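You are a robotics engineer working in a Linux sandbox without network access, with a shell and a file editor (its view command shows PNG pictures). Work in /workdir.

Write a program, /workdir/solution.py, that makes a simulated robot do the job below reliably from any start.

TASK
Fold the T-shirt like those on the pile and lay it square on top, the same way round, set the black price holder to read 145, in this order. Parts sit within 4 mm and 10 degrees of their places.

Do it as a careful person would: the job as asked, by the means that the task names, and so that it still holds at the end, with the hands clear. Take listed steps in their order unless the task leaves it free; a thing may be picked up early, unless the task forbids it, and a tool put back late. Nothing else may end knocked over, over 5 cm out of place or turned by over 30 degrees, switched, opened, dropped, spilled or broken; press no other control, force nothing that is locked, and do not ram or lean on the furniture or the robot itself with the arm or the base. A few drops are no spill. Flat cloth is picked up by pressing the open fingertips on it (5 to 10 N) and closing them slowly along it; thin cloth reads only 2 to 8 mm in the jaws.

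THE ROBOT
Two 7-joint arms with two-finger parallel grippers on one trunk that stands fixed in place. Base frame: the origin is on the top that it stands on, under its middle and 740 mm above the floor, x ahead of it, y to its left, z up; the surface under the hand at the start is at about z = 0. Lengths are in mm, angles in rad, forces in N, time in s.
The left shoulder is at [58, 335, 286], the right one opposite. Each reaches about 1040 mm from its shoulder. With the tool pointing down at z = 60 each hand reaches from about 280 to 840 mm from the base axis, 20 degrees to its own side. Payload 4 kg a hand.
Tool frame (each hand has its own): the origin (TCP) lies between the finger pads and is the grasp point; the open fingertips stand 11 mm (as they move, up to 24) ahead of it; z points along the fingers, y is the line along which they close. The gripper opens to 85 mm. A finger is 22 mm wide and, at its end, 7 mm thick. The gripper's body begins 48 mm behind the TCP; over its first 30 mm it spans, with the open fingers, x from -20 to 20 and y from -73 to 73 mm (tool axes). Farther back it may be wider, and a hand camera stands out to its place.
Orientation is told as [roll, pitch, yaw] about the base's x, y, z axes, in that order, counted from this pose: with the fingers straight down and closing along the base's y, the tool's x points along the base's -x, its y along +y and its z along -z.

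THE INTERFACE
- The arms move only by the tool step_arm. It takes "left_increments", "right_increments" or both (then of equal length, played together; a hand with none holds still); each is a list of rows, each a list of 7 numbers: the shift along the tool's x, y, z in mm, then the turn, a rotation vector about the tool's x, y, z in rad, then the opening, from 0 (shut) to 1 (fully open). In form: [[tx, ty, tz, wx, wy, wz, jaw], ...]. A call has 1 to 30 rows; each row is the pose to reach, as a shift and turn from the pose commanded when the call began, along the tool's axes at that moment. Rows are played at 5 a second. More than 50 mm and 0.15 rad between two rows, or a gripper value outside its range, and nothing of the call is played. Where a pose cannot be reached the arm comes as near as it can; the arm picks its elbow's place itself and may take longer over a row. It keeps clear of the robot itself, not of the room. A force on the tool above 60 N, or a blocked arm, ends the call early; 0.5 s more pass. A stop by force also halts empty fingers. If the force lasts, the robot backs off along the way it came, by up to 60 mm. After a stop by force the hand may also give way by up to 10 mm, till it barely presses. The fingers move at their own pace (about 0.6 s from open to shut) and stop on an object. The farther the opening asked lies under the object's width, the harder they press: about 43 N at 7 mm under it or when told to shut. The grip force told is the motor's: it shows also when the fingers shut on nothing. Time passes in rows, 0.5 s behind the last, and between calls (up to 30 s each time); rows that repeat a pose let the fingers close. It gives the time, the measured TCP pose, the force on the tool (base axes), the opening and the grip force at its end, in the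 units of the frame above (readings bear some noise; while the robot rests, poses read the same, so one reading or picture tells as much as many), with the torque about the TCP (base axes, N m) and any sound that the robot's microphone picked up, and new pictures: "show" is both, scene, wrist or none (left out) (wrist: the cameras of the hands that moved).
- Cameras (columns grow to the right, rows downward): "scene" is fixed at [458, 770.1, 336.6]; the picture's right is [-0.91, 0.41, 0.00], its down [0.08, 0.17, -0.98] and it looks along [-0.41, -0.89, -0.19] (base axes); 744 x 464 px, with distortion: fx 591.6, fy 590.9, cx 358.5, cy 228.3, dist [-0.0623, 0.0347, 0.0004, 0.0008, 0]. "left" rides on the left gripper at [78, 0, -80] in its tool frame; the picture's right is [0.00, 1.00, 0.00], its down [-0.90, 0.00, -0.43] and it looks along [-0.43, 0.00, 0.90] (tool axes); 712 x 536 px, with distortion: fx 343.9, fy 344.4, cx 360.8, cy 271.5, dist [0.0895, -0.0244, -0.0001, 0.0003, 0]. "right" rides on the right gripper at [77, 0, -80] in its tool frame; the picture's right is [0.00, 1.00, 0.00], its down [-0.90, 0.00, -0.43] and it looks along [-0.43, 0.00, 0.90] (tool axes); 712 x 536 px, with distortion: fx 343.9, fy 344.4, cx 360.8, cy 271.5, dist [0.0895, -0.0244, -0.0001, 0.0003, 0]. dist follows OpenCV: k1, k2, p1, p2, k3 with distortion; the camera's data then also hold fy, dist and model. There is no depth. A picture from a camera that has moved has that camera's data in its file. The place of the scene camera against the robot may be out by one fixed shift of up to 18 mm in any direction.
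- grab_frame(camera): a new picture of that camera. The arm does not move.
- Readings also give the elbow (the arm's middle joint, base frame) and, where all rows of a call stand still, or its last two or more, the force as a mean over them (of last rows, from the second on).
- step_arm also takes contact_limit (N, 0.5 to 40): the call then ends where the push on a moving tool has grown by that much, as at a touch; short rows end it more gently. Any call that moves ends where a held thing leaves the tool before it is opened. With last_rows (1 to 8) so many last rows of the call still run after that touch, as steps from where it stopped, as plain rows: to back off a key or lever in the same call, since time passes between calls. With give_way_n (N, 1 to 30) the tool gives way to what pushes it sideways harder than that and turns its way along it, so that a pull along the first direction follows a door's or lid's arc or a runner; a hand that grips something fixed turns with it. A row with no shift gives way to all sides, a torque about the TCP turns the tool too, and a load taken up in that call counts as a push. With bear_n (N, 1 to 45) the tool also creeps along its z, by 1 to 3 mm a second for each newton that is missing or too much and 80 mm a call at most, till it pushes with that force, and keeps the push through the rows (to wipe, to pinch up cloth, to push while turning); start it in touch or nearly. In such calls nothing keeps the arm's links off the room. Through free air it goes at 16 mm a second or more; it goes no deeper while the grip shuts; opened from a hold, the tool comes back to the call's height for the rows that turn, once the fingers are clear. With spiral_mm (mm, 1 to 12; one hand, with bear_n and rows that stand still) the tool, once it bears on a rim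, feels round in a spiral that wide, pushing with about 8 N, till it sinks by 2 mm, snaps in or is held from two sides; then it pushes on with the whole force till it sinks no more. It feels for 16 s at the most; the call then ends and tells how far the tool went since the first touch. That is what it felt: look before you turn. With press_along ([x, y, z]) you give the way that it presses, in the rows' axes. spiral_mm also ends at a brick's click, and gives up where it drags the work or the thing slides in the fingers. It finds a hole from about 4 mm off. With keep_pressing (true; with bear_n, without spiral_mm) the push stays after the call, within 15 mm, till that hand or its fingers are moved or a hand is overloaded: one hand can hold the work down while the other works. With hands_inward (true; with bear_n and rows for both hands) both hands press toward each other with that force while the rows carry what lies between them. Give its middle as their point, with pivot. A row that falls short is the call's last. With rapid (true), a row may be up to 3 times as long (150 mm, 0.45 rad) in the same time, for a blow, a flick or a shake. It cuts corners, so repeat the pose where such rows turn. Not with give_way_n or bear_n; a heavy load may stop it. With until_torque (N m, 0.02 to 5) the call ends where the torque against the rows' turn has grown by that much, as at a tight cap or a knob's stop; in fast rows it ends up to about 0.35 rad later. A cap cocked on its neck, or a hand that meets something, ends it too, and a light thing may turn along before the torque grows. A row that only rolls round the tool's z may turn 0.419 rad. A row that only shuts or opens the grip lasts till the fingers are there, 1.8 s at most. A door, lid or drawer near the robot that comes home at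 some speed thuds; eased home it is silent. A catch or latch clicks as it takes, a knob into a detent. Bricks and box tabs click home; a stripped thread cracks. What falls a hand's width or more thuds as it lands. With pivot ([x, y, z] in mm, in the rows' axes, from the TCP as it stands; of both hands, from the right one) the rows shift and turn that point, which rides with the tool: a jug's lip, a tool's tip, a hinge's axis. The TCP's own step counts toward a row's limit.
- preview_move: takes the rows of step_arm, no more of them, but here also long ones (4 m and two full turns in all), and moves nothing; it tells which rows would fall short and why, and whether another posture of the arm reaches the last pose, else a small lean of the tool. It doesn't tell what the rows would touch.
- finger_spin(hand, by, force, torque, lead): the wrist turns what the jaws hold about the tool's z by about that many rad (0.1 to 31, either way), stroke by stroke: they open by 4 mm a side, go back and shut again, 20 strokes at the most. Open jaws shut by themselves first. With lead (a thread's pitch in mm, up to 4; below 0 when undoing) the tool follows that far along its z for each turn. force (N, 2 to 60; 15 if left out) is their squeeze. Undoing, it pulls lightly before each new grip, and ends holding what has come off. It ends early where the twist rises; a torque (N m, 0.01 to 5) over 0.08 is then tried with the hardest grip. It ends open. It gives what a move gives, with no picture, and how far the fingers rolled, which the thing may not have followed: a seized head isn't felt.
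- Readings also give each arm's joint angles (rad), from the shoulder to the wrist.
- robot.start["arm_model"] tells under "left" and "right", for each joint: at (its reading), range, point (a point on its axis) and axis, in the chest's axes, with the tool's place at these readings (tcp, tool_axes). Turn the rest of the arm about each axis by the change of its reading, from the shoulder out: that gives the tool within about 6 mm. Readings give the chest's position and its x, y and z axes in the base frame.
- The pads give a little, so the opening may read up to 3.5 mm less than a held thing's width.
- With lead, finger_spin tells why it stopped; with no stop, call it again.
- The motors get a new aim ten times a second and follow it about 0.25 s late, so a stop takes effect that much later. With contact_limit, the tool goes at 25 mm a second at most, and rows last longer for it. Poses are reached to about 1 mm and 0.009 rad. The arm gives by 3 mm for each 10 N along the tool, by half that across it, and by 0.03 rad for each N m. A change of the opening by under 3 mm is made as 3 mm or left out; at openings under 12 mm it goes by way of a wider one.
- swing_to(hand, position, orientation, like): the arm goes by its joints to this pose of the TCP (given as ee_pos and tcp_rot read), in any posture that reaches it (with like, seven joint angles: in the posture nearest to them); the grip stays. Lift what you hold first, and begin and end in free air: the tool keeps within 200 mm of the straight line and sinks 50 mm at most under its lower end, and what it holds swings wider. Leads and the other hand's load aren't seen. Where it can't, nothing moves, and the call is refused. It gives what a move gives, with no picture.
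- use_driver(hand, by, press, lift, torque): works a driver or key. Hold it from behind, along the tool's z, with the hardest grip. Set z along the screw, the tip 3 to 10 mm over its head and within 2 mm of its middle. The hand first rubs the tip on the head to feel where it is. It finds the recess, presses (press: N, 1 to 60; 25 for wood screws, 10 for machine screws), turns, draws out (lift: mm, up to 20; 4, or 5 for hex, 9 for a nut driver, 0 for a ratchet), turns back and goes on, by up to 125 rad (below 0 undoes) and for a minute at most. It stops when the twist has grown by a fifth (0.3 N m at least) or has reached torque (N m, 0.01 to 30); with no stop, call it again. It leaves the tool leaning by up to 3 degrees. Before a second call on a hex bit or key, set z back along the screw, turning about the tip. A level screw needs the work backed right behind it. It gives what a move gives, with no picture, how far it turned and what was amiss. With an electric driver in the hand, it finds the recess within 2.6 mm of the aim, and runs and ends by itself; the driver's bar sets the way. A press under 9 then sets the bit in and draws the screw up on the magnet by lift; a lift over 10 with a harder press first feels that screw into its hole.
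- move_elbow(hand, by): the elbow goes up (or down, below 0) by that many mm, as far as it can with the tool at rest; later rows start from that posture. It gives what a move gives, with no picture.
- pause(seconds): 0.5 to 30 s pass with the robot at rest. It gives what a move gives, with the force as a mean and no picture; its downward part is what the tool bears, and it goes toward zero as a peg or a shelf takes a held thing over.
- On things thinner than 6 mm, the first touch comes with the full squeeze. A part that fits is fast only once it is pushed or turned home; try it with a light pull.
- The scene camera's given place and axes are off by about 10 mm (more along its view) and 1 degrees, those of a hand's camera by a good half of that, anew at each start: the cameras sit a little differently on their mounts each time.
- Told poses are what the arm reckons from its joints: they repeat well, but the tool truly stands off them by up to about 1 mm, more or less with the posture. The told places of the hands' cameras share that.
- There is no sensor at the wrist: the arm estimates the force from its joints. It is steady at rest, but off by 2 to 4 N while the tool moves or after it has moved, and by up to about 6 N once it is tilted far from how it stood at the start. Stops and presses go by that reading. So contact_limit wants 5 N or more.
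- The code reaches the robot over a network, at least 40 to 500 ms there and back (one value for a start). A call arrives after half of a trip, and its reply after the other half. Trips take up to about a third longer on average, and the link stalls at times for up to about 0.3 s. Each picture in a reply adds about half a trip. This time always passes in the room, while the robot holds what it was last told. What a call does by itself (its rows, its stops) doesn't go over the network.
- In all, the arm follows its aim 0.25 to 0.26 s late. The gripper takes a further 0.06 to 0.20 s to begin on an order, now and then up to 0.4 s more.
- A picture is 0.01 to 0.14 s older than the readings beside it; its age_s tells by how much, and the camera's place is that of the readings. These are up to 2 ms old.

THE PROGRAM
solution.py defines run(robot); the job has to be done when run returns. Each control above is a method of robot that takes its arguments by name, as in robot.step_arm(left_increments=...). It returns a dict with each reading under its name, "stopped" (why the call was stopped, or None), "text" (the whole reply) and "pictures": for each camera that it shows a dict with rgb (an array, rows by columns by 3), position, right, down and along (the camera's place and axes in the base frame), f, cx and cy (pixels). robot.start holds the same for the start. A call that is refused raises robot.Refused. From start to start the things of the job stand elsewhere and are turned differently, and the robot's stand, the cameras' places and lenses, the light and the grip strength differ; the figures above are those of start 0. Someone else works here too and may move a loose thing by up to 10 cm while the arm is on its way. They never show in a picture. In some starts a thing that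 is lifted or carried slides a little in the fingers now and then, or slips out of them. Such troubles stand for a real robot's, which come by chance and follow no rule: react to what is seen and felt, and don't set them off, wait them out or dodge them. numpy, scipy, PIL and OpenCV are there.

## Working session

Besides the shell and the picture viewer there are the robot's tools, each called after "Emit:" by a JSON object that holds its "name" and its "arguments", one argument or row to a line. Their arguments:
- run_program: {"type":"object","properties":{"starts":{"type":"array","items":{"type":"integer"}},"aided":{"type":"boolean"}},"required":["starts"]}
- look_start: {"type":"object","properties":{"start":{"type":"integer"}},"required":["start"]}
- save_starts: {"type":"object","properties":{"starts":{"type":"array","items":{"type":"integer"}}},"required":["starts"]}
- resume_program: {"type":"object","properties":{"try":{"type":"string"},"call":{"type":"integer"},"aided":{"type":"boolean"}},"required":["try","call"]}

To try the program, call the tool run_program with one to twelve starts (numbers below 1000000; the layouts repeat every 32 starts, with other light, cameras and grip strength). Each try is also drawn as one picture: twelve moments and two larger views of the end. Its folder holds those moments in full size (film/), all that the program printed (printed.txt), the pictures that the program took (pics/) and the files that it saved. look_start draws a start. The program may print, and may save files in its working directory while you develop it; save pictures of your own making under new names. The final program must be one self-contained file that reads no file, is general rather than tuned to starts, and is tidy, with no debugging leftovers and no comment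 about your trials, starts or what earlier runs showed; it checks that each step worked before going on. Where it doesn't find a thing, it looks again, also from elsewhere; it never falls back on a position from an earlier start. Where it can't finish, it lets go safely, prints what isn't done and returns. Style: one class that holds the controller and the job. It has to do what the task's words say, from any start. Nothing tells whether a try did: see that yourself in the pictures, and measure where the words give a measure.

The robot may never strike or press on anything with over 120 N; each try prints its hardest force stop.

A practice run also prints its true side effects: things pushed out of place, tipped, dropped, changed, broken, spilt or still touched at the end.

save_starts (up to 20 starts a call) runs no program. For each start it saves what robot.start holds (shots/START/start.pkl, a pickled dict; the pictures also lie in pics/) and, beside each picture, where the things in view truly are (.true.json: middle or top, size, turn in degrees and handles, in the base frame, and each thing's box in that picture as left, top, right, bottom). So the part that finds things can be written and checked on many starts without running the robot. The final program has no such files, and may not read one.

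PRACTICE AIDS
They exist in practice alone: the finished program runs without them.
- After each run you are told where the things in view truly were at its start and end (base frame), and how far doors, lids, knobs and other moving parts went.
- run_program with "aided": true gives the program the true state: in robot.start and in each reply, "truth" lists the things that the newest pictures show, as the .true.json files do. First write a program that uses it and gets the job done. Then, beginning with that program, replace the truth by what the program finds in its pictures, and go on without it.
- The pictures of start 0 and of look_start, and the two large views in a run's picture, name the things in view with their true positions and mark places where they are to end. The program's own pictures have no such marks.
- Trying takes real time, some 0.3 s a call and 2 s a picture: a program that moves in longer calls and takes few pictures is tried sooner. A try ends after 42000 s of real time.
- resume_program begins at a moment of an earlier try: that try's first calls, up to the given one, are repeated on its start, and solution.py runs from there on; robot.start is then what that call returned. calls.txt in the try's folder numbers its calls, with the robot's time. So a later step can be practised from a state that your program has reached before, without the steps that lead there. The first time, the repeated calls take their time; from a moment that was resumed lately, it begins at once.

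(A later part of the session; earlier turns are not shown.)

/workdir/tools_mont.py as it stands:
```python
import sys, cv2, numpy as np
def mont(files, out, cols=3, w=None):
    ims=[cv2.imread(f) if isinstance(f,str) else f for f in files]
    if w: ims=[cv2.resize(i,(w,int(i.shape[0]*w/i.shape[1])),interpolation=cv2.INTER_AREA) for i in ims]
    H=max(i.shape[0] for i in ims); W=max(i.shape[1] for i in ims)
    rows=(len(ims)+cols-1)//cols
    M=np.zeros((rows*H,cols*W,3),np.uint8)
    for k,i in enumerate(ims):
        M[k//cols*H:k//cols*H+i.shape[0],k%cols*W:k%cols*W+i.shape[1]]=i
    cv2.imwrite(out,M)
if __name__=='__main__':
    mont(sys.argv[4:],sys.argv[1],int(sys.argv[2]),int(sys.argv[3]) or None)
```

```bash
cd /workdir && cat dev/job.py
```

```text
"""Folds a T-shirt onto its pile, then sets a price holder to 145."""
import itertools

import cv2
import numpy as np
from scipy.spatial.transform import Rotation

HANDS = ("left", "right")
OTHER = {"left": "right", "right": "left"}
SIDE = {"left": 1.0, "right": -1.0}
UP = np.array([0.0, 0.0, 1.0])

# The arm, in mm. The hand is a set of balls: place from the shut fingertips in tool axes, and radius.
TIP = 24.0
UPPER_ARM, FOREARM, WRIST = 420.8, 314.4, 309.5
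HAND_BALLS = np.array([[0, 0, -275, 46], [0, 0, -215, 46], [0, 0, -160, 46], [0, 0, -115, 40],
                       [78, 28, -115, 24], [78, -28, -115, 24], [0, 44, -88, 24], [0, -44, -88, 24], [0, 28, -48, 17], [0, -28, -48, 17],
                       [0, 20, -14, 12], [0, -20, -14, 12]], float)
RADII = np.r_[np.full(9, 50.0), HAND_BALLS[:, 3]]


def unit(v):
    v = np.asarray(v, float)
    return v / np.maximum(np.linalg.norm(v, axis=-1, keepdims=True), 1e-9)


def bearing(v):
    return np.arctan2(v[..., 1], v[..., 0])


def heading(angle):
    return np.stack([np.cos(angle), np.sin(angle)], -1)


def across(v):
    return np.stack([-v[..., 1], v[..., 0]], -1)


def wrap(angle):
    return (angle + np.pi) % (2 * np.pi) - np.pi


def axes(pose):
    """Tool axes (as columns) of poses [x, y, z, yaw, lean, side lean].

    x, y, z is the point between the shut fingertips and yaw the side on which the camera
    stands. The fingers point down, leaning toward the camera's side and to the left of it.
    """
    pose = np.asarray(pose, float)
    flat = pose.reshape(-1, pose.shape[-1])
    zero = np.zeros(len(flat))
    turn = Rotation.from_rotvec(np.c_[zero, zero, flat[:, 3]]) * Rotation.from_rotvec(np.c_[flat[:, 5], -flat[:, 4], zero])
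    return (turn.as_matrix() * [1, -1, -1]).reshape(pose.shape[:-1] + (3, 3))


def aim(point, z, turn=0.0, lean=(0.0, 0.0), free=(0.3, 0.6, 0.5)):
    """A wish for the planner: the fingertips' place, the turn of the yaw since the wish before, the
    lean in base axes, and how freely (rad) yaw, lean and side lean may differ from these."""
    return np.r_[point[:2], z, turn, lean, free]


class Job:
    def __init__(self, robot):
        self.robot = robot
        self.now = robot.start
        chest = np.array(robot.start["chest position"], float)
        model = robot.start["arm_model"]
        self.shoulder = {h: chest + [*model[h]["point"][0][:2], model[h]["point"][1][2]] for h in HANDS}
        self.jaw = {h: 1.0 for h in HANDS}
        self.boxes = {"stand": (chest[0] - 40, chest[1], 0.0, 95, 75, 700)}

    # ------------------------------------------------------------------ moving

    def call(self, control, **arguments):
        reply = getattr(self.robot, control)(**arguments)
        if "left_ee_pos" in reply:
            self.now = reply
        return reply

    def tool(self, hand):
        turn = Rotation.from_euler("xyz", self.now[hand + "_tcp_rot"]).as_matrix() * [-1, 1, -1]
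        return np.array(self.now[hand + "_ee_pos"], float), turn

    def pose(self, hand):
        tcp, turn = self.tool(hand)
        z = turn[:, 2]
        lean = unit(z[:2]) * np.arccos(np.clip(-z[2], -1, 1))
        yaw = bearing(Rotation.from_rotvec([-lean[1], lean[0], 0]).apply(turn[:, 0]))
        joints = self.now[hand + "_joint angles"]
        about = -SIDE[hand] * (joints[0] + joints[2] * np.cos(joints[1]) + joints[6] + joints[4] * np.cos(joints[5]))
        yaw = about + wrap(yaw - about)
        return np.r_[tcp + TIP * z, yaw, lean @ heading(yaw), lean @ heading(yaw + np.pi / 2)]

    def rows(self, hand, track):
        tcp, turn = self.tool(hand)
        goal = axes(track)
        shift = (track[:, :3] - TIP * goal[:, :, 2] - tcp) @ turn
        return np.c_[shift, Rotation.from_matrix(turn.T @ goal).as_rotvec(), track[:, 6]].tolist()

    def move(self, *ways, speed=210.0, **options):
        """Moves through ways, each a dict from hand to pose, with the opening as a seventh number."""
        hands = [h for h in HANDS if any(h in way for way in ways)]
        at = {h: np.r_[self.pose(h), self.jaw[h]] for h in hands}
        track = {h: [] for h in hands}
        for way in ways:
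            goal = {h: np.r_[way.get(h, ()), at[h][len(way.get(h, ())):]] for h in hands}
            count = 1
            for h in hands:
                change = goal[h] - at[h]
                turn = abs(change[3]) + np.linalg.norm(change[4:6])
                count = max(count, int(np.ceil(5 * max(np.linalg.norm(change[:3]) / speed, turn / 0.62))))
            for h in hands:
                track[h].extend(np.linspace(at[h], goal[h], count + 1)[1:])
            at = goal
        for first in range(0, len(track[hands[0]]), 30):
            part = {h: np.array(track[h][first:first + 30]) for h in hands}
            reply = self.call("step_arm", **{h + "_increments": self.rows(h, part[h]) for h in hands}, **options)
            self.jaw.update({h: part[h][-1, 6] for h in hands})
            if reply["stopped"] or "out of reach" in reply["text"]:
                return False
        return True

    def grip(self, hands, opening, **options):
        return self.move({h: np.r_[self.pose(h), opening] for h in hands}, **options)

    # ------------------------------------------------------------------ planning

    def posture(self, hand, poses):
        """Elbow, wrist and tool axes with the elbow up, and how far the arm is stretched, bent and rolled."""
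        turn = axes(poses)
        shoulder = self.shoulder[hand]
        wrist = poses[..., :3] - (WRIST + TIP) * turn[..., 2]
        span = np.linalg.norm(wrist - shoulder, axis=-1, keepdims=True)
        along = (wrist - shoulder) / span
        part = np.minimum((span ** 2 + UPPER_ARM ** 2 - FOREARM ** 2) / (2 * span), UPPER_ARM - 1)
        elbow = shoulder + along * part + unit(UP - along * along[..., 2:]) * np.sqrt(UPPER_ARM ** 2 - part ** 2)
        forearm = np.einsum("...i,...ij->...j", unit(wrist - elbow), turn)
        about = poses[..., 3] - bearing(wrist - shoulder)
        roll = about + wrap(bearing(forearm) - about)
        return elbow, wrist, turn, span[..., 0], np.arccos(np.clip(forearm[..., 2], -1, 1)), roll

    def strain(self, poses):
        """By how much (mm) both arms' poses leave their reach or come too near to anything; zero is good."""
        found, balls = [], {}
        boxes = np.array(list(self.boxes.values()), float)
        for hand in HANDS:
            elbow, wrist, turn, span, bend, roll = self.posture(hand, poses[hand])
            shoulder, elbow, wrist = self.shoulder[hand], elbow[..., None, :], wrist[..., None, :]
            tool = poses[hand][..., None, :3] + np.einsum("...ij,kj->...ki", turn, HAND_BALLS[:, :3])
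            balls[hand] = np.concatenate([shoulder + (elbow - shoulder) * np.linspace(0, 1, 5)[:, None],
                                          elbow + (wrist - elbow) * np.linspace(0.25, 1, 4)[:, None], tool], -2)
            found.append(np.stack([262 - span, span - 712, 200 * (bend - 1.93), 200 * (0.25 - bend), 200 * (abs(roll) - 2.7),
                                   150 - np.linalg.norm(wrist[..., 0, :2] - shoulder[:2], axis=-1)], -1))
            found.append((HAND_BALLS[:, 3] + 6 - tool[..., 2])[..., :-2])
            for column in self.shoulder.values():
                off = tool - column
                off[..., 2] = np.maximum(off[..., 2], 0)
                found.append(HAND_BALLS[:, 3] + 66 - np.linalg.norm(off, axis=-1))
            off = tool[..., None, :2] - boxes[:, :2]
            out = np.stack([abs((off * heading(boxes[:, 2])).sum(-1)) - boxes[:, 3],
                            abs((off * across(heading(boxes[:, 2]))).sum(-1)) - boxes[:, 4], tool[..., 2:] - boxes[:, 5]], -1)
            distance = np.linalg.norm(np.maximum(out, 0), axis=-1) + np.minimum(out.max(-1), 0)
            found.append(HAND_BALLS[:, 3] + 8 - distance.min(-1))
        apart = np.linalg.norm(balls["left"][..., None, :] - balls["right"][..., None, :, :], axis=-1) - RADII - RADII[:, None]
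        found.append(25 - apart.min(-1))
        return np.maximum(np.concatenate(found, -1), 0)

    def plan(self, wishes, yaws=None):
        """Chooses the tool orientations for lists of wishes (see aim), one list a hand.

        A hand in yaws starts afresh at its first wish, with that yaw or the opposite one; any other goes on
        from where it is. Returns the cost, the worst strain and the ways.
        """
        yaws = yaws or {}
        hands = list(wishes)
        wish = np.array([wishes[h] for h in hands], float)
        here = {h: self.pose(h) for h in HANDS}
        starts = []
        for hand, first in zip(hands, wish[:, 0]):
            ahead = bearing(first[:3] - self.shoulder[hand])
            options = [here[hand][3]]
            if hand in yaws:
                options = ahead + wrap(2 * (yaws[hand] - ahead)) / 2 + np.array([-np.pi, 0, np.pi])
                options = options[np.argsort(abs(options + wish[hands.index(hand), :, 3].sum() / 2 - ahead))[:2]]
            starts.append(options)

        def poses_of(x, start):
            change = x.reshape(len(x), len(hands), -1, 3) * wish[..., 6:]
            yaw = np.array(start)[:, None] + np.cumsum(wish[..., 3] + change[..., 0], -1)
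            lean = np.stack([(wish[..., 4:6] * heading(yaw)).sum(-1), (wish[..., 4:6] * across(heading(yaw))).sum(-1)], -1)
            place = np.broadcast_to(wish[..., :3], yaw.shape + (3,))
            return np.concatenate([place, yaw[..., None], lean + change[..., 1:]], -1)

        def residuals(x, start):
            ways = poses_of(x, start)
            poses = {}
            for hand in HANDS:
                way = ways[:, hands.index(hand)] if hand in hands else np.broadcast_to(here[hand], ways[:, 0].shape)
                before = way[:, :1] if hand in yaws else np.broadcast_to(here[hand], way[:, :1].shape)
                poses[hand] = np.concatenate([way, (way + np.concatenate([before, way[:, :-1]], 1)) / 2], 1)
            smooth = np.diff(ways[..., 4:], axis=2).reshape(len(x), -1)
            return np.c_[x, smooth, self.strain(poses).reshape(len(x), -1) / 3]

        best = None
        for start in itertools.product(*starts):
            x = np.zeros(wish.size // 3)
            for _ in range(30):
                r = residuals(x + np.r_[np.zeros((1, len(x))), 1e-3 * np.eye(len(x))], start)
                slope = (r[1:] - r[0]) / 1e-3
                steps = np.array([np.linalg.solve(slope @ slope.T + damping * np.eye(len(x)), slope @ r[0]) for damping in (0, 10, 100, 1e3, 1e4)])
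                steps /= np.maximum(1, 2.5 * abs(steps * wish[..., 6:].ravel()).max(1, keepdims=True))
                trials = x - np.concatenate([steps, 0.3 * steps, 0.1 * steps, 0 * steps[:1]])
                costs = (residuals(trials, start) ** 2).sum(1)
                x = trials[costs.argmin()]
                if costs.min() > 0.997 * costs[-1] - 0.01:
                    break
            if DBG: print(np.round(start,2),_,costs.min())
            if best is None or costs.min() < best[0]:
                worst = 3 * residuals(x[None], start)[0, len(x) + 2 * wish[:, 1:, 0].size:].max()
                best = costs.min(), worst, [dict(zip(hands, way)) for way in poses_of(x[None], start)[0].swapaxes(0, 1)]
        return best

    def swing(self, hand, pose):
        """Goes by the joints to a pose, into the posture with the elbow up."""
        elbow, wrist, turn, _, bend, roll = self.posture(hand, pose)
        upper, forearm = unit(elbow - self.shoulder[hand]), unit(wrist - elbow)
        normal = unit(np.cross(upper, forearm))
        outward = heading(bearing(wrist - self.shoulder[hand]))
        like = [-SIDE[hand] * bearing(outward), np.arctan2(upper[:2] @ outward, upper[2]), 0, np.arccos(upper @ forearm),
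                SIDE[hand] * np.arctan2(turn[:, 2] @ normal, turn[:, 2] @ np.cross(normal, forearm)), bend, -SIDE[hand] * roll]
        try:
            self.call("swing_to", hand=hand, position=(pose[:3] - TIP * turn[:, 2]).tolist(), like=[float(q) for q in like],
                      orientation=Rotation.from_matrix(turn * [-1, 1, -1]).as_euler("xyz").tolist())
        except self.robot.Refused:
            return False
        return True

    def travel(self, goal):
        """Takes empty hands to poses through free air, and leaves their elbows up."""
        here = {h: self.pose(h) for h in HANDS}
        there = {h: goal.get(h, here[h])[:6] for h in HANDS}
        routes = [[there]] + [[{**here, h: there[h]}, there] for h in HANDS]
        for first, second in (HANDS, HANDS[::-1]):
            aside = np.r_[self.shoulder[first][:2] + [330, SIDE[first] * 60], 330, (here[first][3] + there[first][3]) / 2, 0, 0]
            routes.append([{first: aside, second: here[second]}, {first: aside, second: there[second]}, there])

        def cost(route):
            track = {h: np.concatenate([np.linspace(a[h], b[h], 9) for a, b in zip([here] + route, route)]) for h in HANDS}
            return self.strain(track).max() + 2 * len(route)

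        above = {h: there[h] + [0, 0, max(0, 170 - there[h][2]), 0, 0, 0] for h in HANDS}
        routes += [[{h: above[h] if way[h] is there[h] else way[h] for h in HANDS} for way in route] + [there] for route in routes]
        route = min(routes, key=cost)
        if not self.move(*[{h: np.r_[way[h], goal.get(h, here[h])[6:]] for h in HANDS} for way in route]):
            for hand in goal:
                self.swing(hand, there[hand])
        for hand in goal:
            if np.linalg.norm(self.posture(hand, self.pose(hand))[0] - self.now[hand + "_elbow"]) > 70:
                self.swing(hand, there[hand])

    # ------------------------------------------------------------------ cloth

    def pinch(self, hover, way, opening=0.4):
        """Presses the open fingertips on cloth at the poses in way and shuts them."""
        self.travel({h: np.r_[p, opening] for h, p in hover.items()})
        near = {h: np.r_[p[:3] - 12 * axes(p)[:, 2], p[3:]] for h, p in way.items()}
        self.move({h: p + [0, 0, 20, 0, 0, 0] for h, p in near.items()}, near)
        self.grip(way, opening, bear_n=7)
        self.grip(way, 0.0, bear_n=7)

    def let_go(self, away, opening=0.35):
        self.grip(away, opening)
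        self.move(away)

    # ------------------------------------------------------------------ seeing

    def picture(self, camera):
        return self.call("grab_frame", camera=camera)["pictures"][camera]

    @staticmethod
    def project(shot, points):
        off = np.asarray(points, float) - shot["position"]
        depth = np.maximum(off @ shot["along"], 1e-3)
        x, y = np.clip(off @ shot["right"] / depth, -1.6, 1.6), np.clip(off @ shot["down"] / depth, -1.6, 1.6)
        k1, k2, p1, p2, k3 = shot["dist"]
        r = np.minimum(x * x + y * y, 2.0)
        gain = 1 + r * (k1 + r * (k2 + r * k3))
        return np.stack([shot["cx"] + shot["f"] * (x * gain + 2 * p1 * x * y + p2 * (r + 2 * x * x)),
                         shot["cy"] + shot["fy"] * (y * gain + p1 * (r + 2 * y * y) + 2 * p2 * x * y)], -1)

    @staticmethod
    def rays(shot, pixels):
        lens = np.array([[shot["f"], 0, shot["cx"]], [0, shot["fy"], shot["cy"]], [0, 0, 1]])
        flat = cv2.undistortPoints(np.array(pixels, float).reshape(-1, 1, 2), lens, np.array(shot["dist"], float))[:, 0]
        return flat[:, :1] * shot["right"] + flat[:, 1:] * shot["down"] + shot["along"]
DBG=0
```

```bash
cd /workdir && cat dev/rig.py && cat dev/exp.py && cat solution.py && cat tools_v.py
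```

```text
"""dev harness: logging, pickled pictures, resume support"""
import numpy as np, cv2, os, time, pickle, json, builtins, sys
import job
from job import *
np.set_printoptions(suppress=True,linewidth=200,precision=2)
def log(*a,**k):
    with open('log.txt','a') as f: builtins.print(*a,file=f)
job.print=log
def start_no():
    return int(os.getcwd().split('start')[-1].split('_')[0])
class Dev(Job):
    def __init__(s,robot):
        resumed='arm_model' not in robot.start
        if resumed:
            st=pickle.load(open('/workdir/shots/1/start.pkl','rb'))
            robot.start['arm_model']=st['arm_model']; robot.start.setdefault('chest position',st['chest position'])
        s.n=0; s.quiet=False; s.t0=time.time()
        Job.__init__(s,robot)
        if resumed: s.jaw={h:(0. if s.now[h+'_grasp_force']>5 else min(1,s.now[h+'_finger_gap']/85)) for h in HANDS}
    def call(s,name,**kw):
        t=time.time(); r=Job.call(s,name,**kw); s.n+=1
        if r.get('truth'): s.truth=r['truth']
        for cam,c in (r.get('pictures') or {}).items():
            pickle.dump((c,r.get('truth'),{k:v for k,v in s.now.items() if k not in('pictures','truth','text')}),open(f'm{s.n:03d}_{cam}.pkl','wb'))
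        if s.quiet: return r
        extra=[l for l in r['text'].split('\n') if not any(l.startswith(k) for k in('clock','left_','right_','chest','left joints','right joints'))]
        hs=[h for h in HANDS if h+'_increments' in kw or kw.get('hand')==h]
        log(f"[{s.n}] {name[:4]} t={r.get('clock')} T={time.time()-s.t0:.0f}",*(f"{h[0]}{s.pose(h)[:3].round().astype(int).tolist()}{s.pose(h)[3:].round(2).tolist()} F{np.round(s.now[h+'_contact_force']).astype(int).tolist()} g{s.now[h+'_finger_gap']}".replace(' ','') for h in hs),r['stopped'] or '',' | '.join(extra)[:300] if name!='grab_frame' else kw['camera'])
        return r
def ortho(c,z=4,x0=50,x1=650,y0=-600,y1=250,s=1.):
    XX,YY=np.meshgrid(np.arange(x0,x1,s),np.arange(y0,y1,s),indexing='ij')
    uv=Job.project(c,np.stack([XX,YY,XX*0+z],-1)).astype(np.float32)
    return cv2.remap(c['rgb'],uv[...,0],uv[...,1],cv2.INTER_LINEAR)
def boxes_from(truth):
    B={}
    for i,t in enumerate(truth):
        if 'size' in t and t['name'] in('price holder','number tile','folded t-shirt','number board'):
            B[t['name']+str(i)]=(*t['centre'][:2],np.radians(t['yaw']),t['size'][0]/2,t['size'][1]/2,t['foot_top_z'][1] if t['name']!='number board' else 6)
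    return B
def offline(s):
    from plotlay import things
    class R: pass
    r=R(); r.start=pickle.load(open(f'/workdir/shots/{s}/start.pkl','rb')); b=Job(r); b.boxes.update(boxes_from(things(s))); return b
def show(pl):
    return f'cost {pl[0]:.1f} worst {pl[1]:.1f} '+' ; '.join(h[0]+' '+' '.join(str(w[h][3:].round(2).tolist()).replace(' ','') for w in pl[2]) for h in pl[2][0])
def look(b,name):
    b.travel({'right':np.array([330,-330,400,-1.57,0,0.15,1]),'left':np.array([400,100,360,-.5,0,0,1])})
    c=b.picture('right'); cv2.imwrite(name+'.png',ortho(c)[...,::-1]); own(b); return c
def own(b):
    for t in b.truth:
        if t['name']=='blue t-shirt': log('own',np.array(t['own_corners']).astype(int).tolist(),'neck',t['neck'],'open',t['lies_open'],'top',t['top_z'],'corners',np.array(t['corners']).astype(int).tolist()); return t
def fold(p,q,hgt,lead=.4,z0=0,z1=14):
    p,q=np.array(p,float),np.array(q,float); d=unit(q-p)
    return [aim(p,z0+75),aim(p,z0,free=(.05,.6,.05)),aim(p+(q-p)*.15,hgt*.7+z0),aim((p+q)/2,hgt+z0),aim(p+(q-p)*.85,hgt*.7+z1/2,lean=-d*lead*.7),aim(q,z1,lean=-d*lead),aim(q+d*20,z1+80,lean=-d*lead)]
def lookpile(b,name,c=(383,67)):
    b.travel({'left':np.array([c[0],c[1]-60,400,-1.57,0,0.15,1]),'right':np.array([400,-400,360,0,0,0,1])})
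    c=b.picture('left'); cv2.imwrite(name+'.png',ortho(c,z=80,x0=150,x1=600,y0=-200,y1=330,s=.7)[...,::-1]); own(b); return c
from rig import *
def plan(b,tilt=.85):
    u=unit([.994,-.125]); v=across(u)
    edge={'right':np.array([486,-380.]),'left':np.array([496,-180.])}
    e=heading(np.radians(18)); n=across(e); c0=np.array([383,67.])-e*114.5
    W={}; Y={}
    for h in HANDS:
        s=SIDE[h]; d=heading(bearing(-s*v)-s*.45); g=edge[h]-s*v*26
        Q=lambda a:c0+e*a+n*s*73
        t=-s*(np.pi-.9)/4; L=-s*n
        stiff=(.02,.03,.03)
        W[h]=[aim(g-d*62,80,lean=d*tilt,free=(.2,.1,.1)),aim(g-d*62,22,lean=d*tilt,free=stiff),aim(g,22,lean=d*tilt,free=stiff),
              aim(g-u*25,100,turn=t,lean=d*tilt,free=(.1,.3,.3)),aim(g-u*70,220,turn=t,lean=-s*v*.7,free=(.1,.3,.3)),aim((g+Q(250))/2,275,turn=.2,lean=L*.7,free=(.1,.3,.3)),aim(Q(262),265,turn=.23,lean=L*.7,free=(.1,.3,.3)),
              aim(Q(255),215,lean=L*.7,free=(.1,.3,.3)),aim(Q(175),185,turn=t,lean=L*.7,free=(.1,.3,.3)),aim(Q(110),135,turn=t,lean=L*.7,free=(.1,.3,.3)),aim(Q(82),96,turn=t*.5,lean=L*.8,free=(.1,.2,.2)),aim(Q(82)-L*60,105,lean=L*.8,free=(.02,.1,.1))]
        Y[h]=bearing(d)-s*np.pi/2
    return b.plan(W,Y)
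def run(robot):
    b=Dev(robot); b.boxes.update(offline(9).boxes)
    pl=plan(b); log(show(pl)); w=pl[2]
    b.travel({h:np.r_[p,.55] for h,p in w[0].items()})
    b.move({h:p+[0,0,10,0,0,0] for h,p in w[1].items()})
    z={}
    for h in HANDS:
        b.move({h:w[1][h]-[0,0,8,0,0,0]},contact_limit=5); z[h]=b.pose(h)[2]+.5
    b.move({h:np.r_[p[:2],z[h],p[3:]] for h,p in w[2].items()},speed=60); b.picture('scene')
    b.grip(HANDS,0.); 
    b.move(*w[3:5]); b.picture('scene'); b.move(*w[5:8],speed=150); b.picture('scene'); b.move(*w[8:-1],speed=150); b.picture('scene'); b.let_go(w[-1],.4)
    b.move({h:b.pose(h)+[0,0,100,0,0,0] for h in HANDS})
    lookpile(b,'o2'); b.picture('scene')
if __name__=='__main__': print(show(plan(offline(9))))
if __name__=='__main__':
    b=offline(9); pl=plan(b)
    for h in HANDS: print(np.array(b.posture(h,np.array([w[h] for w in pl[2]]))[3:]))
import sys, importlib
sys.path.insert(0,'/workdir/dev')
def run(robot):
    import exp
    exp.run(robot)
"""tools_v.py RUN: orthos + brightened crops of the scene pictures"""
import cv2,glob,sys,numpy as np,re
from tools_mont import mont
r=sys.argv[1]; x,y,w,h=map(int,sys.argv[2].split(',')) if len(sys.argv)>2 else (200,170,480,290)
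ims=[cv2.imread(f) for f in sorted(glob.glob(r+'/o*.png'))]
import pickle
for f in sorted(glob.glob(r+'/m*_scene.pkl')):
    im=pickle.load(open(f,'rb'))[0]['rgb'][y:y+h,x:x+w,::-1]; ims.append((255*(im/255.)**.7).astype(np.uint8))
ims=[cv2.resize(i,(640,int(640*i.shape[0]/i.shape[1])),interpolation=cv2.INTER_CUBIC) for i in ims]
mont(ims,'/workdir/view/b.jpg',3)
```

View /workdir/start0/pics/000_scene.png

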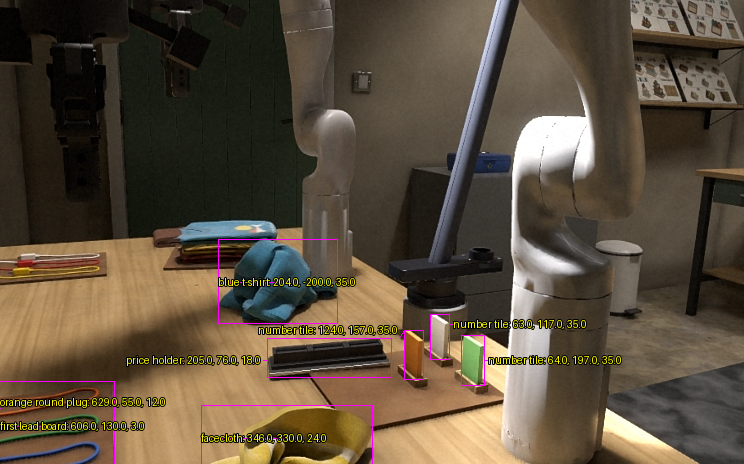

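```bash
cd /workdir && python3 tools_v.py runs/022_start9 && cp view/b.jpg view/r22.jpg && python3 tools_v.py runs/023_start9 && ls runs/022_start9 runs/023_start9 && cat runs/023_start9/log.txt | cut -c1-260 && ls dev/var; ls shots/9 shots/9/pics; cat shots/9/pics/*scene.true.json | head -c 5000
```

```text
runs/022_start9:
calls.txt
film
film.png
log.txt
m006_scene.pkl
m008_scene.pkl
m010_scene.pkl
m015_left.pkl
m016_scene.pkl
o1.png
pics
printed.txt
solution.py

runs/023_start9:
calls.txt
film
film.png
log.txt
m009_right.pkl
m010_scene.pkl
m016_scene.pkl
m018_scene.pkl
m023_left.pkl
m024_scene.pkl
o1.png
o2.png
pics
printed.txt
solution.py
cost 7.1 worst 0.3 l [0.68,-0.0,0.0] [0.68,-0.0,0.0] [0.68,-0.01,0.0] [0.69,-0.05,0.03] [0.7,-0.21,0.15] [0.71,-0.28,0.06] [0.71,-0.31,-0.02] ; r [-0.87,-0.55,-0.17] [-0.86,-0.62,-0.0] [-0.84,-0.38,-0.08] [-0.84,-0.13,-0.05] [-0.84,-0.25,-0.22] [-0.84,-0.34,-0
[1] step t=151.1 T=5 l[169,-159,76][0.68,-0.0,-0.0]F[-1,-2,-1]g34.1 r[151,-330,75][-0.87,-0.55,-0.17]F[1,0,1]g34.1  
[2] step t=152.5 T=9 l[169,-160,12][0.68,0.0,-0.0]F[-2,1,0]g34.1 r[155,-336,10][-0.86,-0.62,-0.0]F[2,1,1]g34.1  
[3] step t=153.2 T=14 l[169,-160,10][0.68,-0.0,-0.0]F[-2,1,0]g34.1 r[155,-335,9][-0.86,-0.62,-0.0]F[1,1,2]g34.1  
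[4] step t=155.0 T=29 l[170,-162,5][0.68,-0.0,-0.01]F[-2,0,6]g2.5 r[155,-335,8][-0.86,-0.62,-0.0]F[2,0,7]g2.5  
[5] step t=159.0 T=63 l[490,-200,20][0.71,-0.28,0.08]F[-1,0,2]g1.9 r[475,-359,26][-0.84,-0.34,-0.32]F[-2,1,3]g2.5  
[6] step t=160.2 T=73 l[490,-200,21][0.71,-0.28,0.08]F[-1,0,1]g30.1 r[475,-359,26][-0.84,-0.34,-0.32]F[-2,1,3]g29.1  
[7] step t=161.3 T=81 l[513,-203,107][0.71,-0.31,-0.02]F[-2,-1,-2]g30.1 r[496,-360,109][-0.83,-0.36,-0.34]F[0,0,2]g29.1  
[8] step t=164.5 T=84 l[399,102,359][-0.5,-0.0,-0.01]F[-1,0,-2]g85.2 r[331,-330,400][-1.57,-0.0,0.15]F[-1,2,2]g85.2  
[9] grab t=None T=85  right
own [[503, -336, 27], [506, -226, 20], [462, -307, 11], [496, -258, 15]] neck [569.0, -283.0, 2.0] open 0.31 top 42.0 corners [[539, -384, 11], [566, -195, 6], [355, -172, 8], [340, -364, 20]]
[10] grab t=None T=85  scene
own [[503, -336, 27], [506, -226, 20], [462, -307, 11], [496, -258, 15]] neck [569.0, -283.0, 2.0] open 0.31 top 42.0 corners [[539, -384, 11], [566, -195, 6], [355, -172, 8], [340, -364, 20]]
cost 0.5 worst 0.2 l [-1.64,0.03,0.0] [-1.64,0.03,0.0] [-1.64,0.03,0.01] [-1.63,0.03,0.01] [-1.6,0.06,-0.06] [-1.24,0.03,0.01] [-1.25,0.03,-0.01] [-1.26,0.03,-0.2] [-1.26,0.03,-0.4] [-1.27,0.02,-0.51] [-1.29,0.05,-0.51] [-1.32,0.08,-0.35] ; r [-1.63,-0.03,-0.0
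[11] step t=172.2 T=94 l[363,-191,94][-1.64,0.02,0.0]F[-3,2,-2]g41.9 r[347,-346,95][-1.63,-0.03,-0.01]F[2,4,3]g43.1  
[12] step t=173.6 T=98 l[362,-191,27][-1.65,0.03,0.01]F[-1,2,0]g41.9 r[350,-347,26][-1.63,-0.03,-0.0]F[0,1,2]g43.1  
[13] step t=174.4 T=104 l[362,-190,24][-1.65,0.03,0.01]F[-1,0,0]g41.9 r[350,-347,24][-1.63,-0.03,-0.0]F[0,1,2]g43.1  
[14] step t=178.6 T=157 l[362,-192,11][-1.65,0.03,0.01]F[-1,1,7]g4.0 r[350,-346,14][-1.64,-0.04,0.0]F[1,1,5]g3.1  
[15] step t=180.3 T=179 l[452,-189,230][-1.63,0.03,0.01]F[-2,0,-1]g4.0 r[439,-346,233][-1.63,-0.03,-0.02]F[-1,1,0]g3.1  
[16] grab t=None T=180  scene
[17] step t=184.2 T=222 l[206,90,245][-1.24,0.03,-0.0]F[-1,-2,-2]g3.7 r[255,-56,245][-1.25,-0.03,-0.01]F[0,2,3]g3.1  
[18] grab t=None T=223  scene
[19] step t=187.7 T=263 l[461,174,89][-1.29,0.06,-0.51]F[-3,1,1]g3.7 r[510,25,89][-1.25,-0.03,-0.44]F[1,1,2]g2.8  
[20] step t=188.8 T=276 l[461,174,89][-1.29,0.05,-0.52]F[-2,1,1]g29.4 r[510,25,89][-1.25,-0.03,-0.44]F[1,1,1]g30.1  
[21] step t=190.0 T=284 l[487,183,171][-1.32,0.08,-0.35]F[-2,0,0]g29.4 r[536,34,169][-1.27,0.01,-0.26]F[0,2,-1]g30.1  
[22] step t=193.6 T=286 l[383,7,400][-1.57,0.0,0.15]F[0,-1,-2]g85.2 r[401,-401,360][0.0,0.0,0.0]F[3,3,1]g84.9  
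[23] grab t=None T=287  left
own [[409, -18, 9], [334, 181, 52], [325, 42, 76], [300, -1, 71]] neck [259.0, 47.0, 36.0] open 0.4 top 101.0 corners [[305, -71, 53], [523, -1, 69], [464, 197, 73], [234, 146, 50]]
[24] grab t=None T=288  scene
0
1
shots/9:
pics
start.pkl

shots/9/pics:
000_left.json
000_left.png
000_left.true.json
000_right.json
000_right.png
000_right.true.json
000_scene.json
000_scene.png
000_scene.true.json
{"time_s": 0.0, "things": [{"name": "blue t-shirt", "centre": [300.0, -197.0, 32.0], "corners": [[248.0, -298.0, 4.0], [417.0, -150.0, 8.0], [344.0, -99.0, 2.0], [200.0, -268.0, 4.0]], "top_z": 111.0, "own_corners": [[304.0, -276.0, 1.0], [295.0, -204.0, 1.0], [398.0, -148.0, 1.0], [223.0, -252.0, 1.0]], "lies_open": 0.2, "neck": [322.0, -113.0, 5.0], "box": [364, 273, 456, 361]}, {"name": "price holder", "centre": [283.0, -529.0, 17.0], "size": [156.0, 50.0, 26.0], "yaw": -147.0, "tilt": 3, "foot_top_z": [0.0, 34.0], "box": [262, 272, 287, 307]}, {"name": "number tile", "centre": [463.0, -514.0, 35.0], "size": [36.0, 6.0, 58.0], "yaw": 87.0, "tilt": 0, "foot_top_z": [6.0, 64.0], "box": [219, 300, 237, 328]}, {"name": "number tile", "centre": [401.0, -551.0, 35.0], "size": [36.0, 6.0, 58.0], "yaw": 87.0, "tilt": 0, "foot_top_z": [6.0, 64.0], "box": [224, 285, 241, 311]}, {"name": "number tile", "centre": [459.0, -594.0, 35.0], "size": [36.0, 6.0, 58.0], "yaw": 87.0, "tilt": 0, "foot_top_z": [6.0, 64.0], "box": [190, 292, 207, 319]}, {"name": "folded t-shirt", "centre": [383.0, 67.0, 58.0], "size": [189.0, 229.0, 21.0], "yaw": 108.0, "tilt": 0, "foot_top_z": [48.0, 68.0], "box": [483, 320, 612, 398]}, {"name": "folded t-shirt", "centre": [387.0, 67.0, 37.0], "size": [189.0, 229.0, 21.0], "yaw": 109.0, "tilt": 0, "foot_top_z": [27.0, 48.0], "box": [481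, 334, 611, 412]}, {"name": "number board", "centre": [386.0, -550.0, 8.0], "size": [170.0, 200.0, 16.0], "yaw": 87.0, "tilt": 0, "foot_top_z": [0.0, 16.0], "box": [175, 285, 300, 343]}, {"name": "folded t-shirt", "centre": [377.0, 68.0, 16.0], "size": [189.0, 229.0, 21.0], "yaw": 107.0, "tilt": 0, "foot_top_z": [4.0, 28.0], "box": [485, 350, 609, 423]}, {"name": "shirt board", "centre": [382.0, 68.0, 3.0], "size": [210.0, 250.0, 6.0], "yaw": 108.0, "tilt": 0, "foot_top_z": [0.0, 6.0], "box": [473, 339, 626, 437]}]}
```

View /workdir/view/r22.jpg

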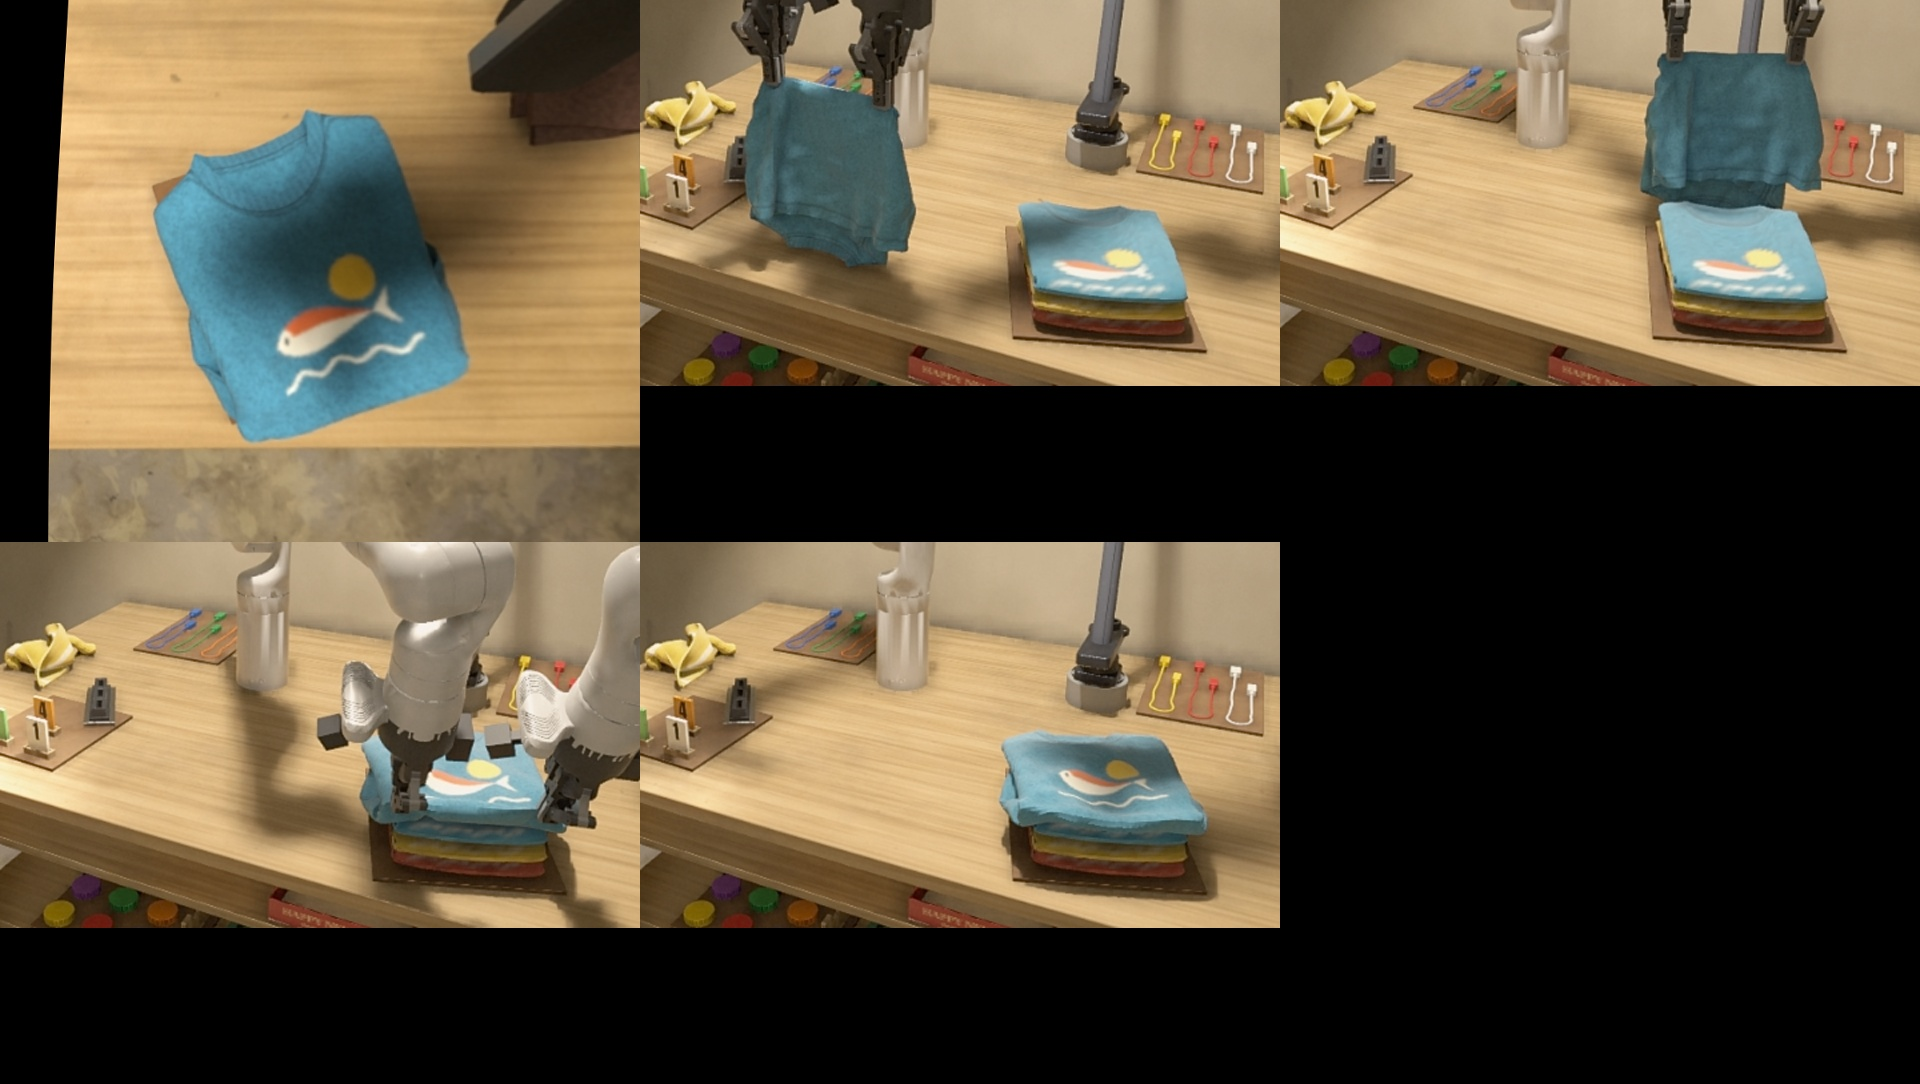

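```bash
cd /workdir && python3 tools_v.py runs/024_start9 && cut -c1-230 runs/024_start9/log.txt; cat runs/023_start9/solution.py | head -5; ls dev/var/*; tail -5 runs/023_start9/calls.txt | cut -c1-200
```

```text
cost 10.0 worst 1.1 l [2.56,-0.0,0.85] [2.56,-0.0,0.85] [2.56,-0.0,0.85] [2.01,-0.43,0.68] [1.45,-0.68,0.04] [1.65,-0.68,-0.13] [1.88,-0.7,-0.02] [1.88,-0.69,-0.03] [1.32,-0.58,-0.37] [0.76,-0.33,-0.61] [0.48,-0.32,-0.68] [0.48,-0
[1] step t=176.3 T=11 l[391,389,330][1.03,0.0,0.0]F[-3,1,-2]g46.8 r[474,-398,142][-2.81,0.2,-0.63]F[1,1,1]g46.8  
[2] step t=181.9 T=14 l[529,-153,81][2.57,-0.0,0.85]F[0,-2,3]g46.8 r[509,-413,80][-3.1,0.23,-0.82]F[1,0,1]g46.8  
[3] step t=182.9 T=15 l[527,-153,33][2.56,-0.01,0.85]F[0,-2,3]g46.8 r[509,-413,32][-3.09,0.24,-0.81]F[-1,0,1]g46.8  
[4] step t=184.4 T=16 l[526,-154,21][2.57,0.0,0.84]F[1,-1,2]g46.8 stopped in row 1 (left hand): the force on the tool changed by as much as was asked; the commanded pose now lies on the row's line, as far along as the tool got sto
[5] step t=185.8 T=17 r[509,-413,22][-3.09,0.24,-0.81]F[-1,0,2]g46.8 stopped in row 1 (right hand): the force on the tool changed by as much as was asked; the commanded pose now lies on the row's line, as far along as the tool got
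[6] step t=188.3 T=30 l[493,-206,21][2.57,-0.0,0.85]F[0,1,2]g46.8 r[490,-355,22][-3.1,0.24,-0.81]F[2,0,0]g46.8  
[7] grab t=None T=32  scene
[8] step t=190.2 T=52 l[493,-206,22][2.57,-0.0,0.85]F[0,1,2]g5.3 r[490,-355,21][-3.1,0.24,-0.81]F[2,0,-2]g4.0  
[9] step t=194.6 T=105 l[423,-196,220][1.44,-0.68,0.04]F[0,-2,0]g5.3 r[419,-345,219][-1.99,-0.63,-0.26]F[0,2,0]g3.7  
[10] grab t=None T=106  scene
[11] step t=198.9 T=158 l[493,180,214][1.88,-0.69,-0.03]F[3,0,-1]g5.3 r[539,42,215][-1.55,-0.66,-0.18]F[0,1,-1]g3.7  
[12] grab t=None T=159  scene
[13] step t=203.9 T=240 l[330,125,96][0.48,-0.32,-0.68]F[2,-2,1]g4.7 r[375,-13,96][-0.16,-0.37,0.7]F[1,1,-1]g3.7  
[14] grab t=None T=242  scene
[15] step t=205.5 T=257 l[330,125,96][0.48,-0.32,-0.68]F[1,-2,0]g34.1 r[375,-13,95][-0.16,-0.37,0.7]F[0,2,-1]g34.4  
[16] step t=206.6 T=266 l[310,184,105][0.49,-0.33,-0.7]F[2,-2,0]g34.1 r[393,-70,106][-0.17,-0.37,0.71]F[1,2,0]g34.4  
[17] step t=207.8 T=271 l[310,184,205][0.49,-0.33,-0.7]F[1,-1,0]g34.1 r[392,-70,206][-0.17,-0.37,0.71]F[2,0,-1]g34.4  
[18] step t=213.2 T=274 l[383,7,400][-1.57,0.0,0.15]F[-3,0,-3]g85.2 r[400,-401,359][0.0,0.01,0.0]F[0,1,2]g83.7  
[19] swin t=217.7 T=277 r[400,-400,360][0.0,0.0,0.0]F[0,-1,1]g83.7  
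[20] grab t=None T=278  left
own [[350, -12, 70], [306, 114, 77], [401, 51, 80], [361, 90, 80]] neck [335.0, 89.0, 112.0] open 0.27 top 148.0 corners [[332, -30, 92], [512, 20, 80], [447, 202, 92], [298, 155, 76]]
[21] grab t=None T=279  scene
import sys, importlib
sys.path.insert(0,'/workdir/dev')
def run(robot):
    import exp
    exp.run(robot)
dev/var/0:

dev/var/1:
87 188.8 s step_arm
88 190.0 s step_arm
89 193.6 s step_arm
90 193.7 s grab_frame
91 193.9 s grab_frame
```

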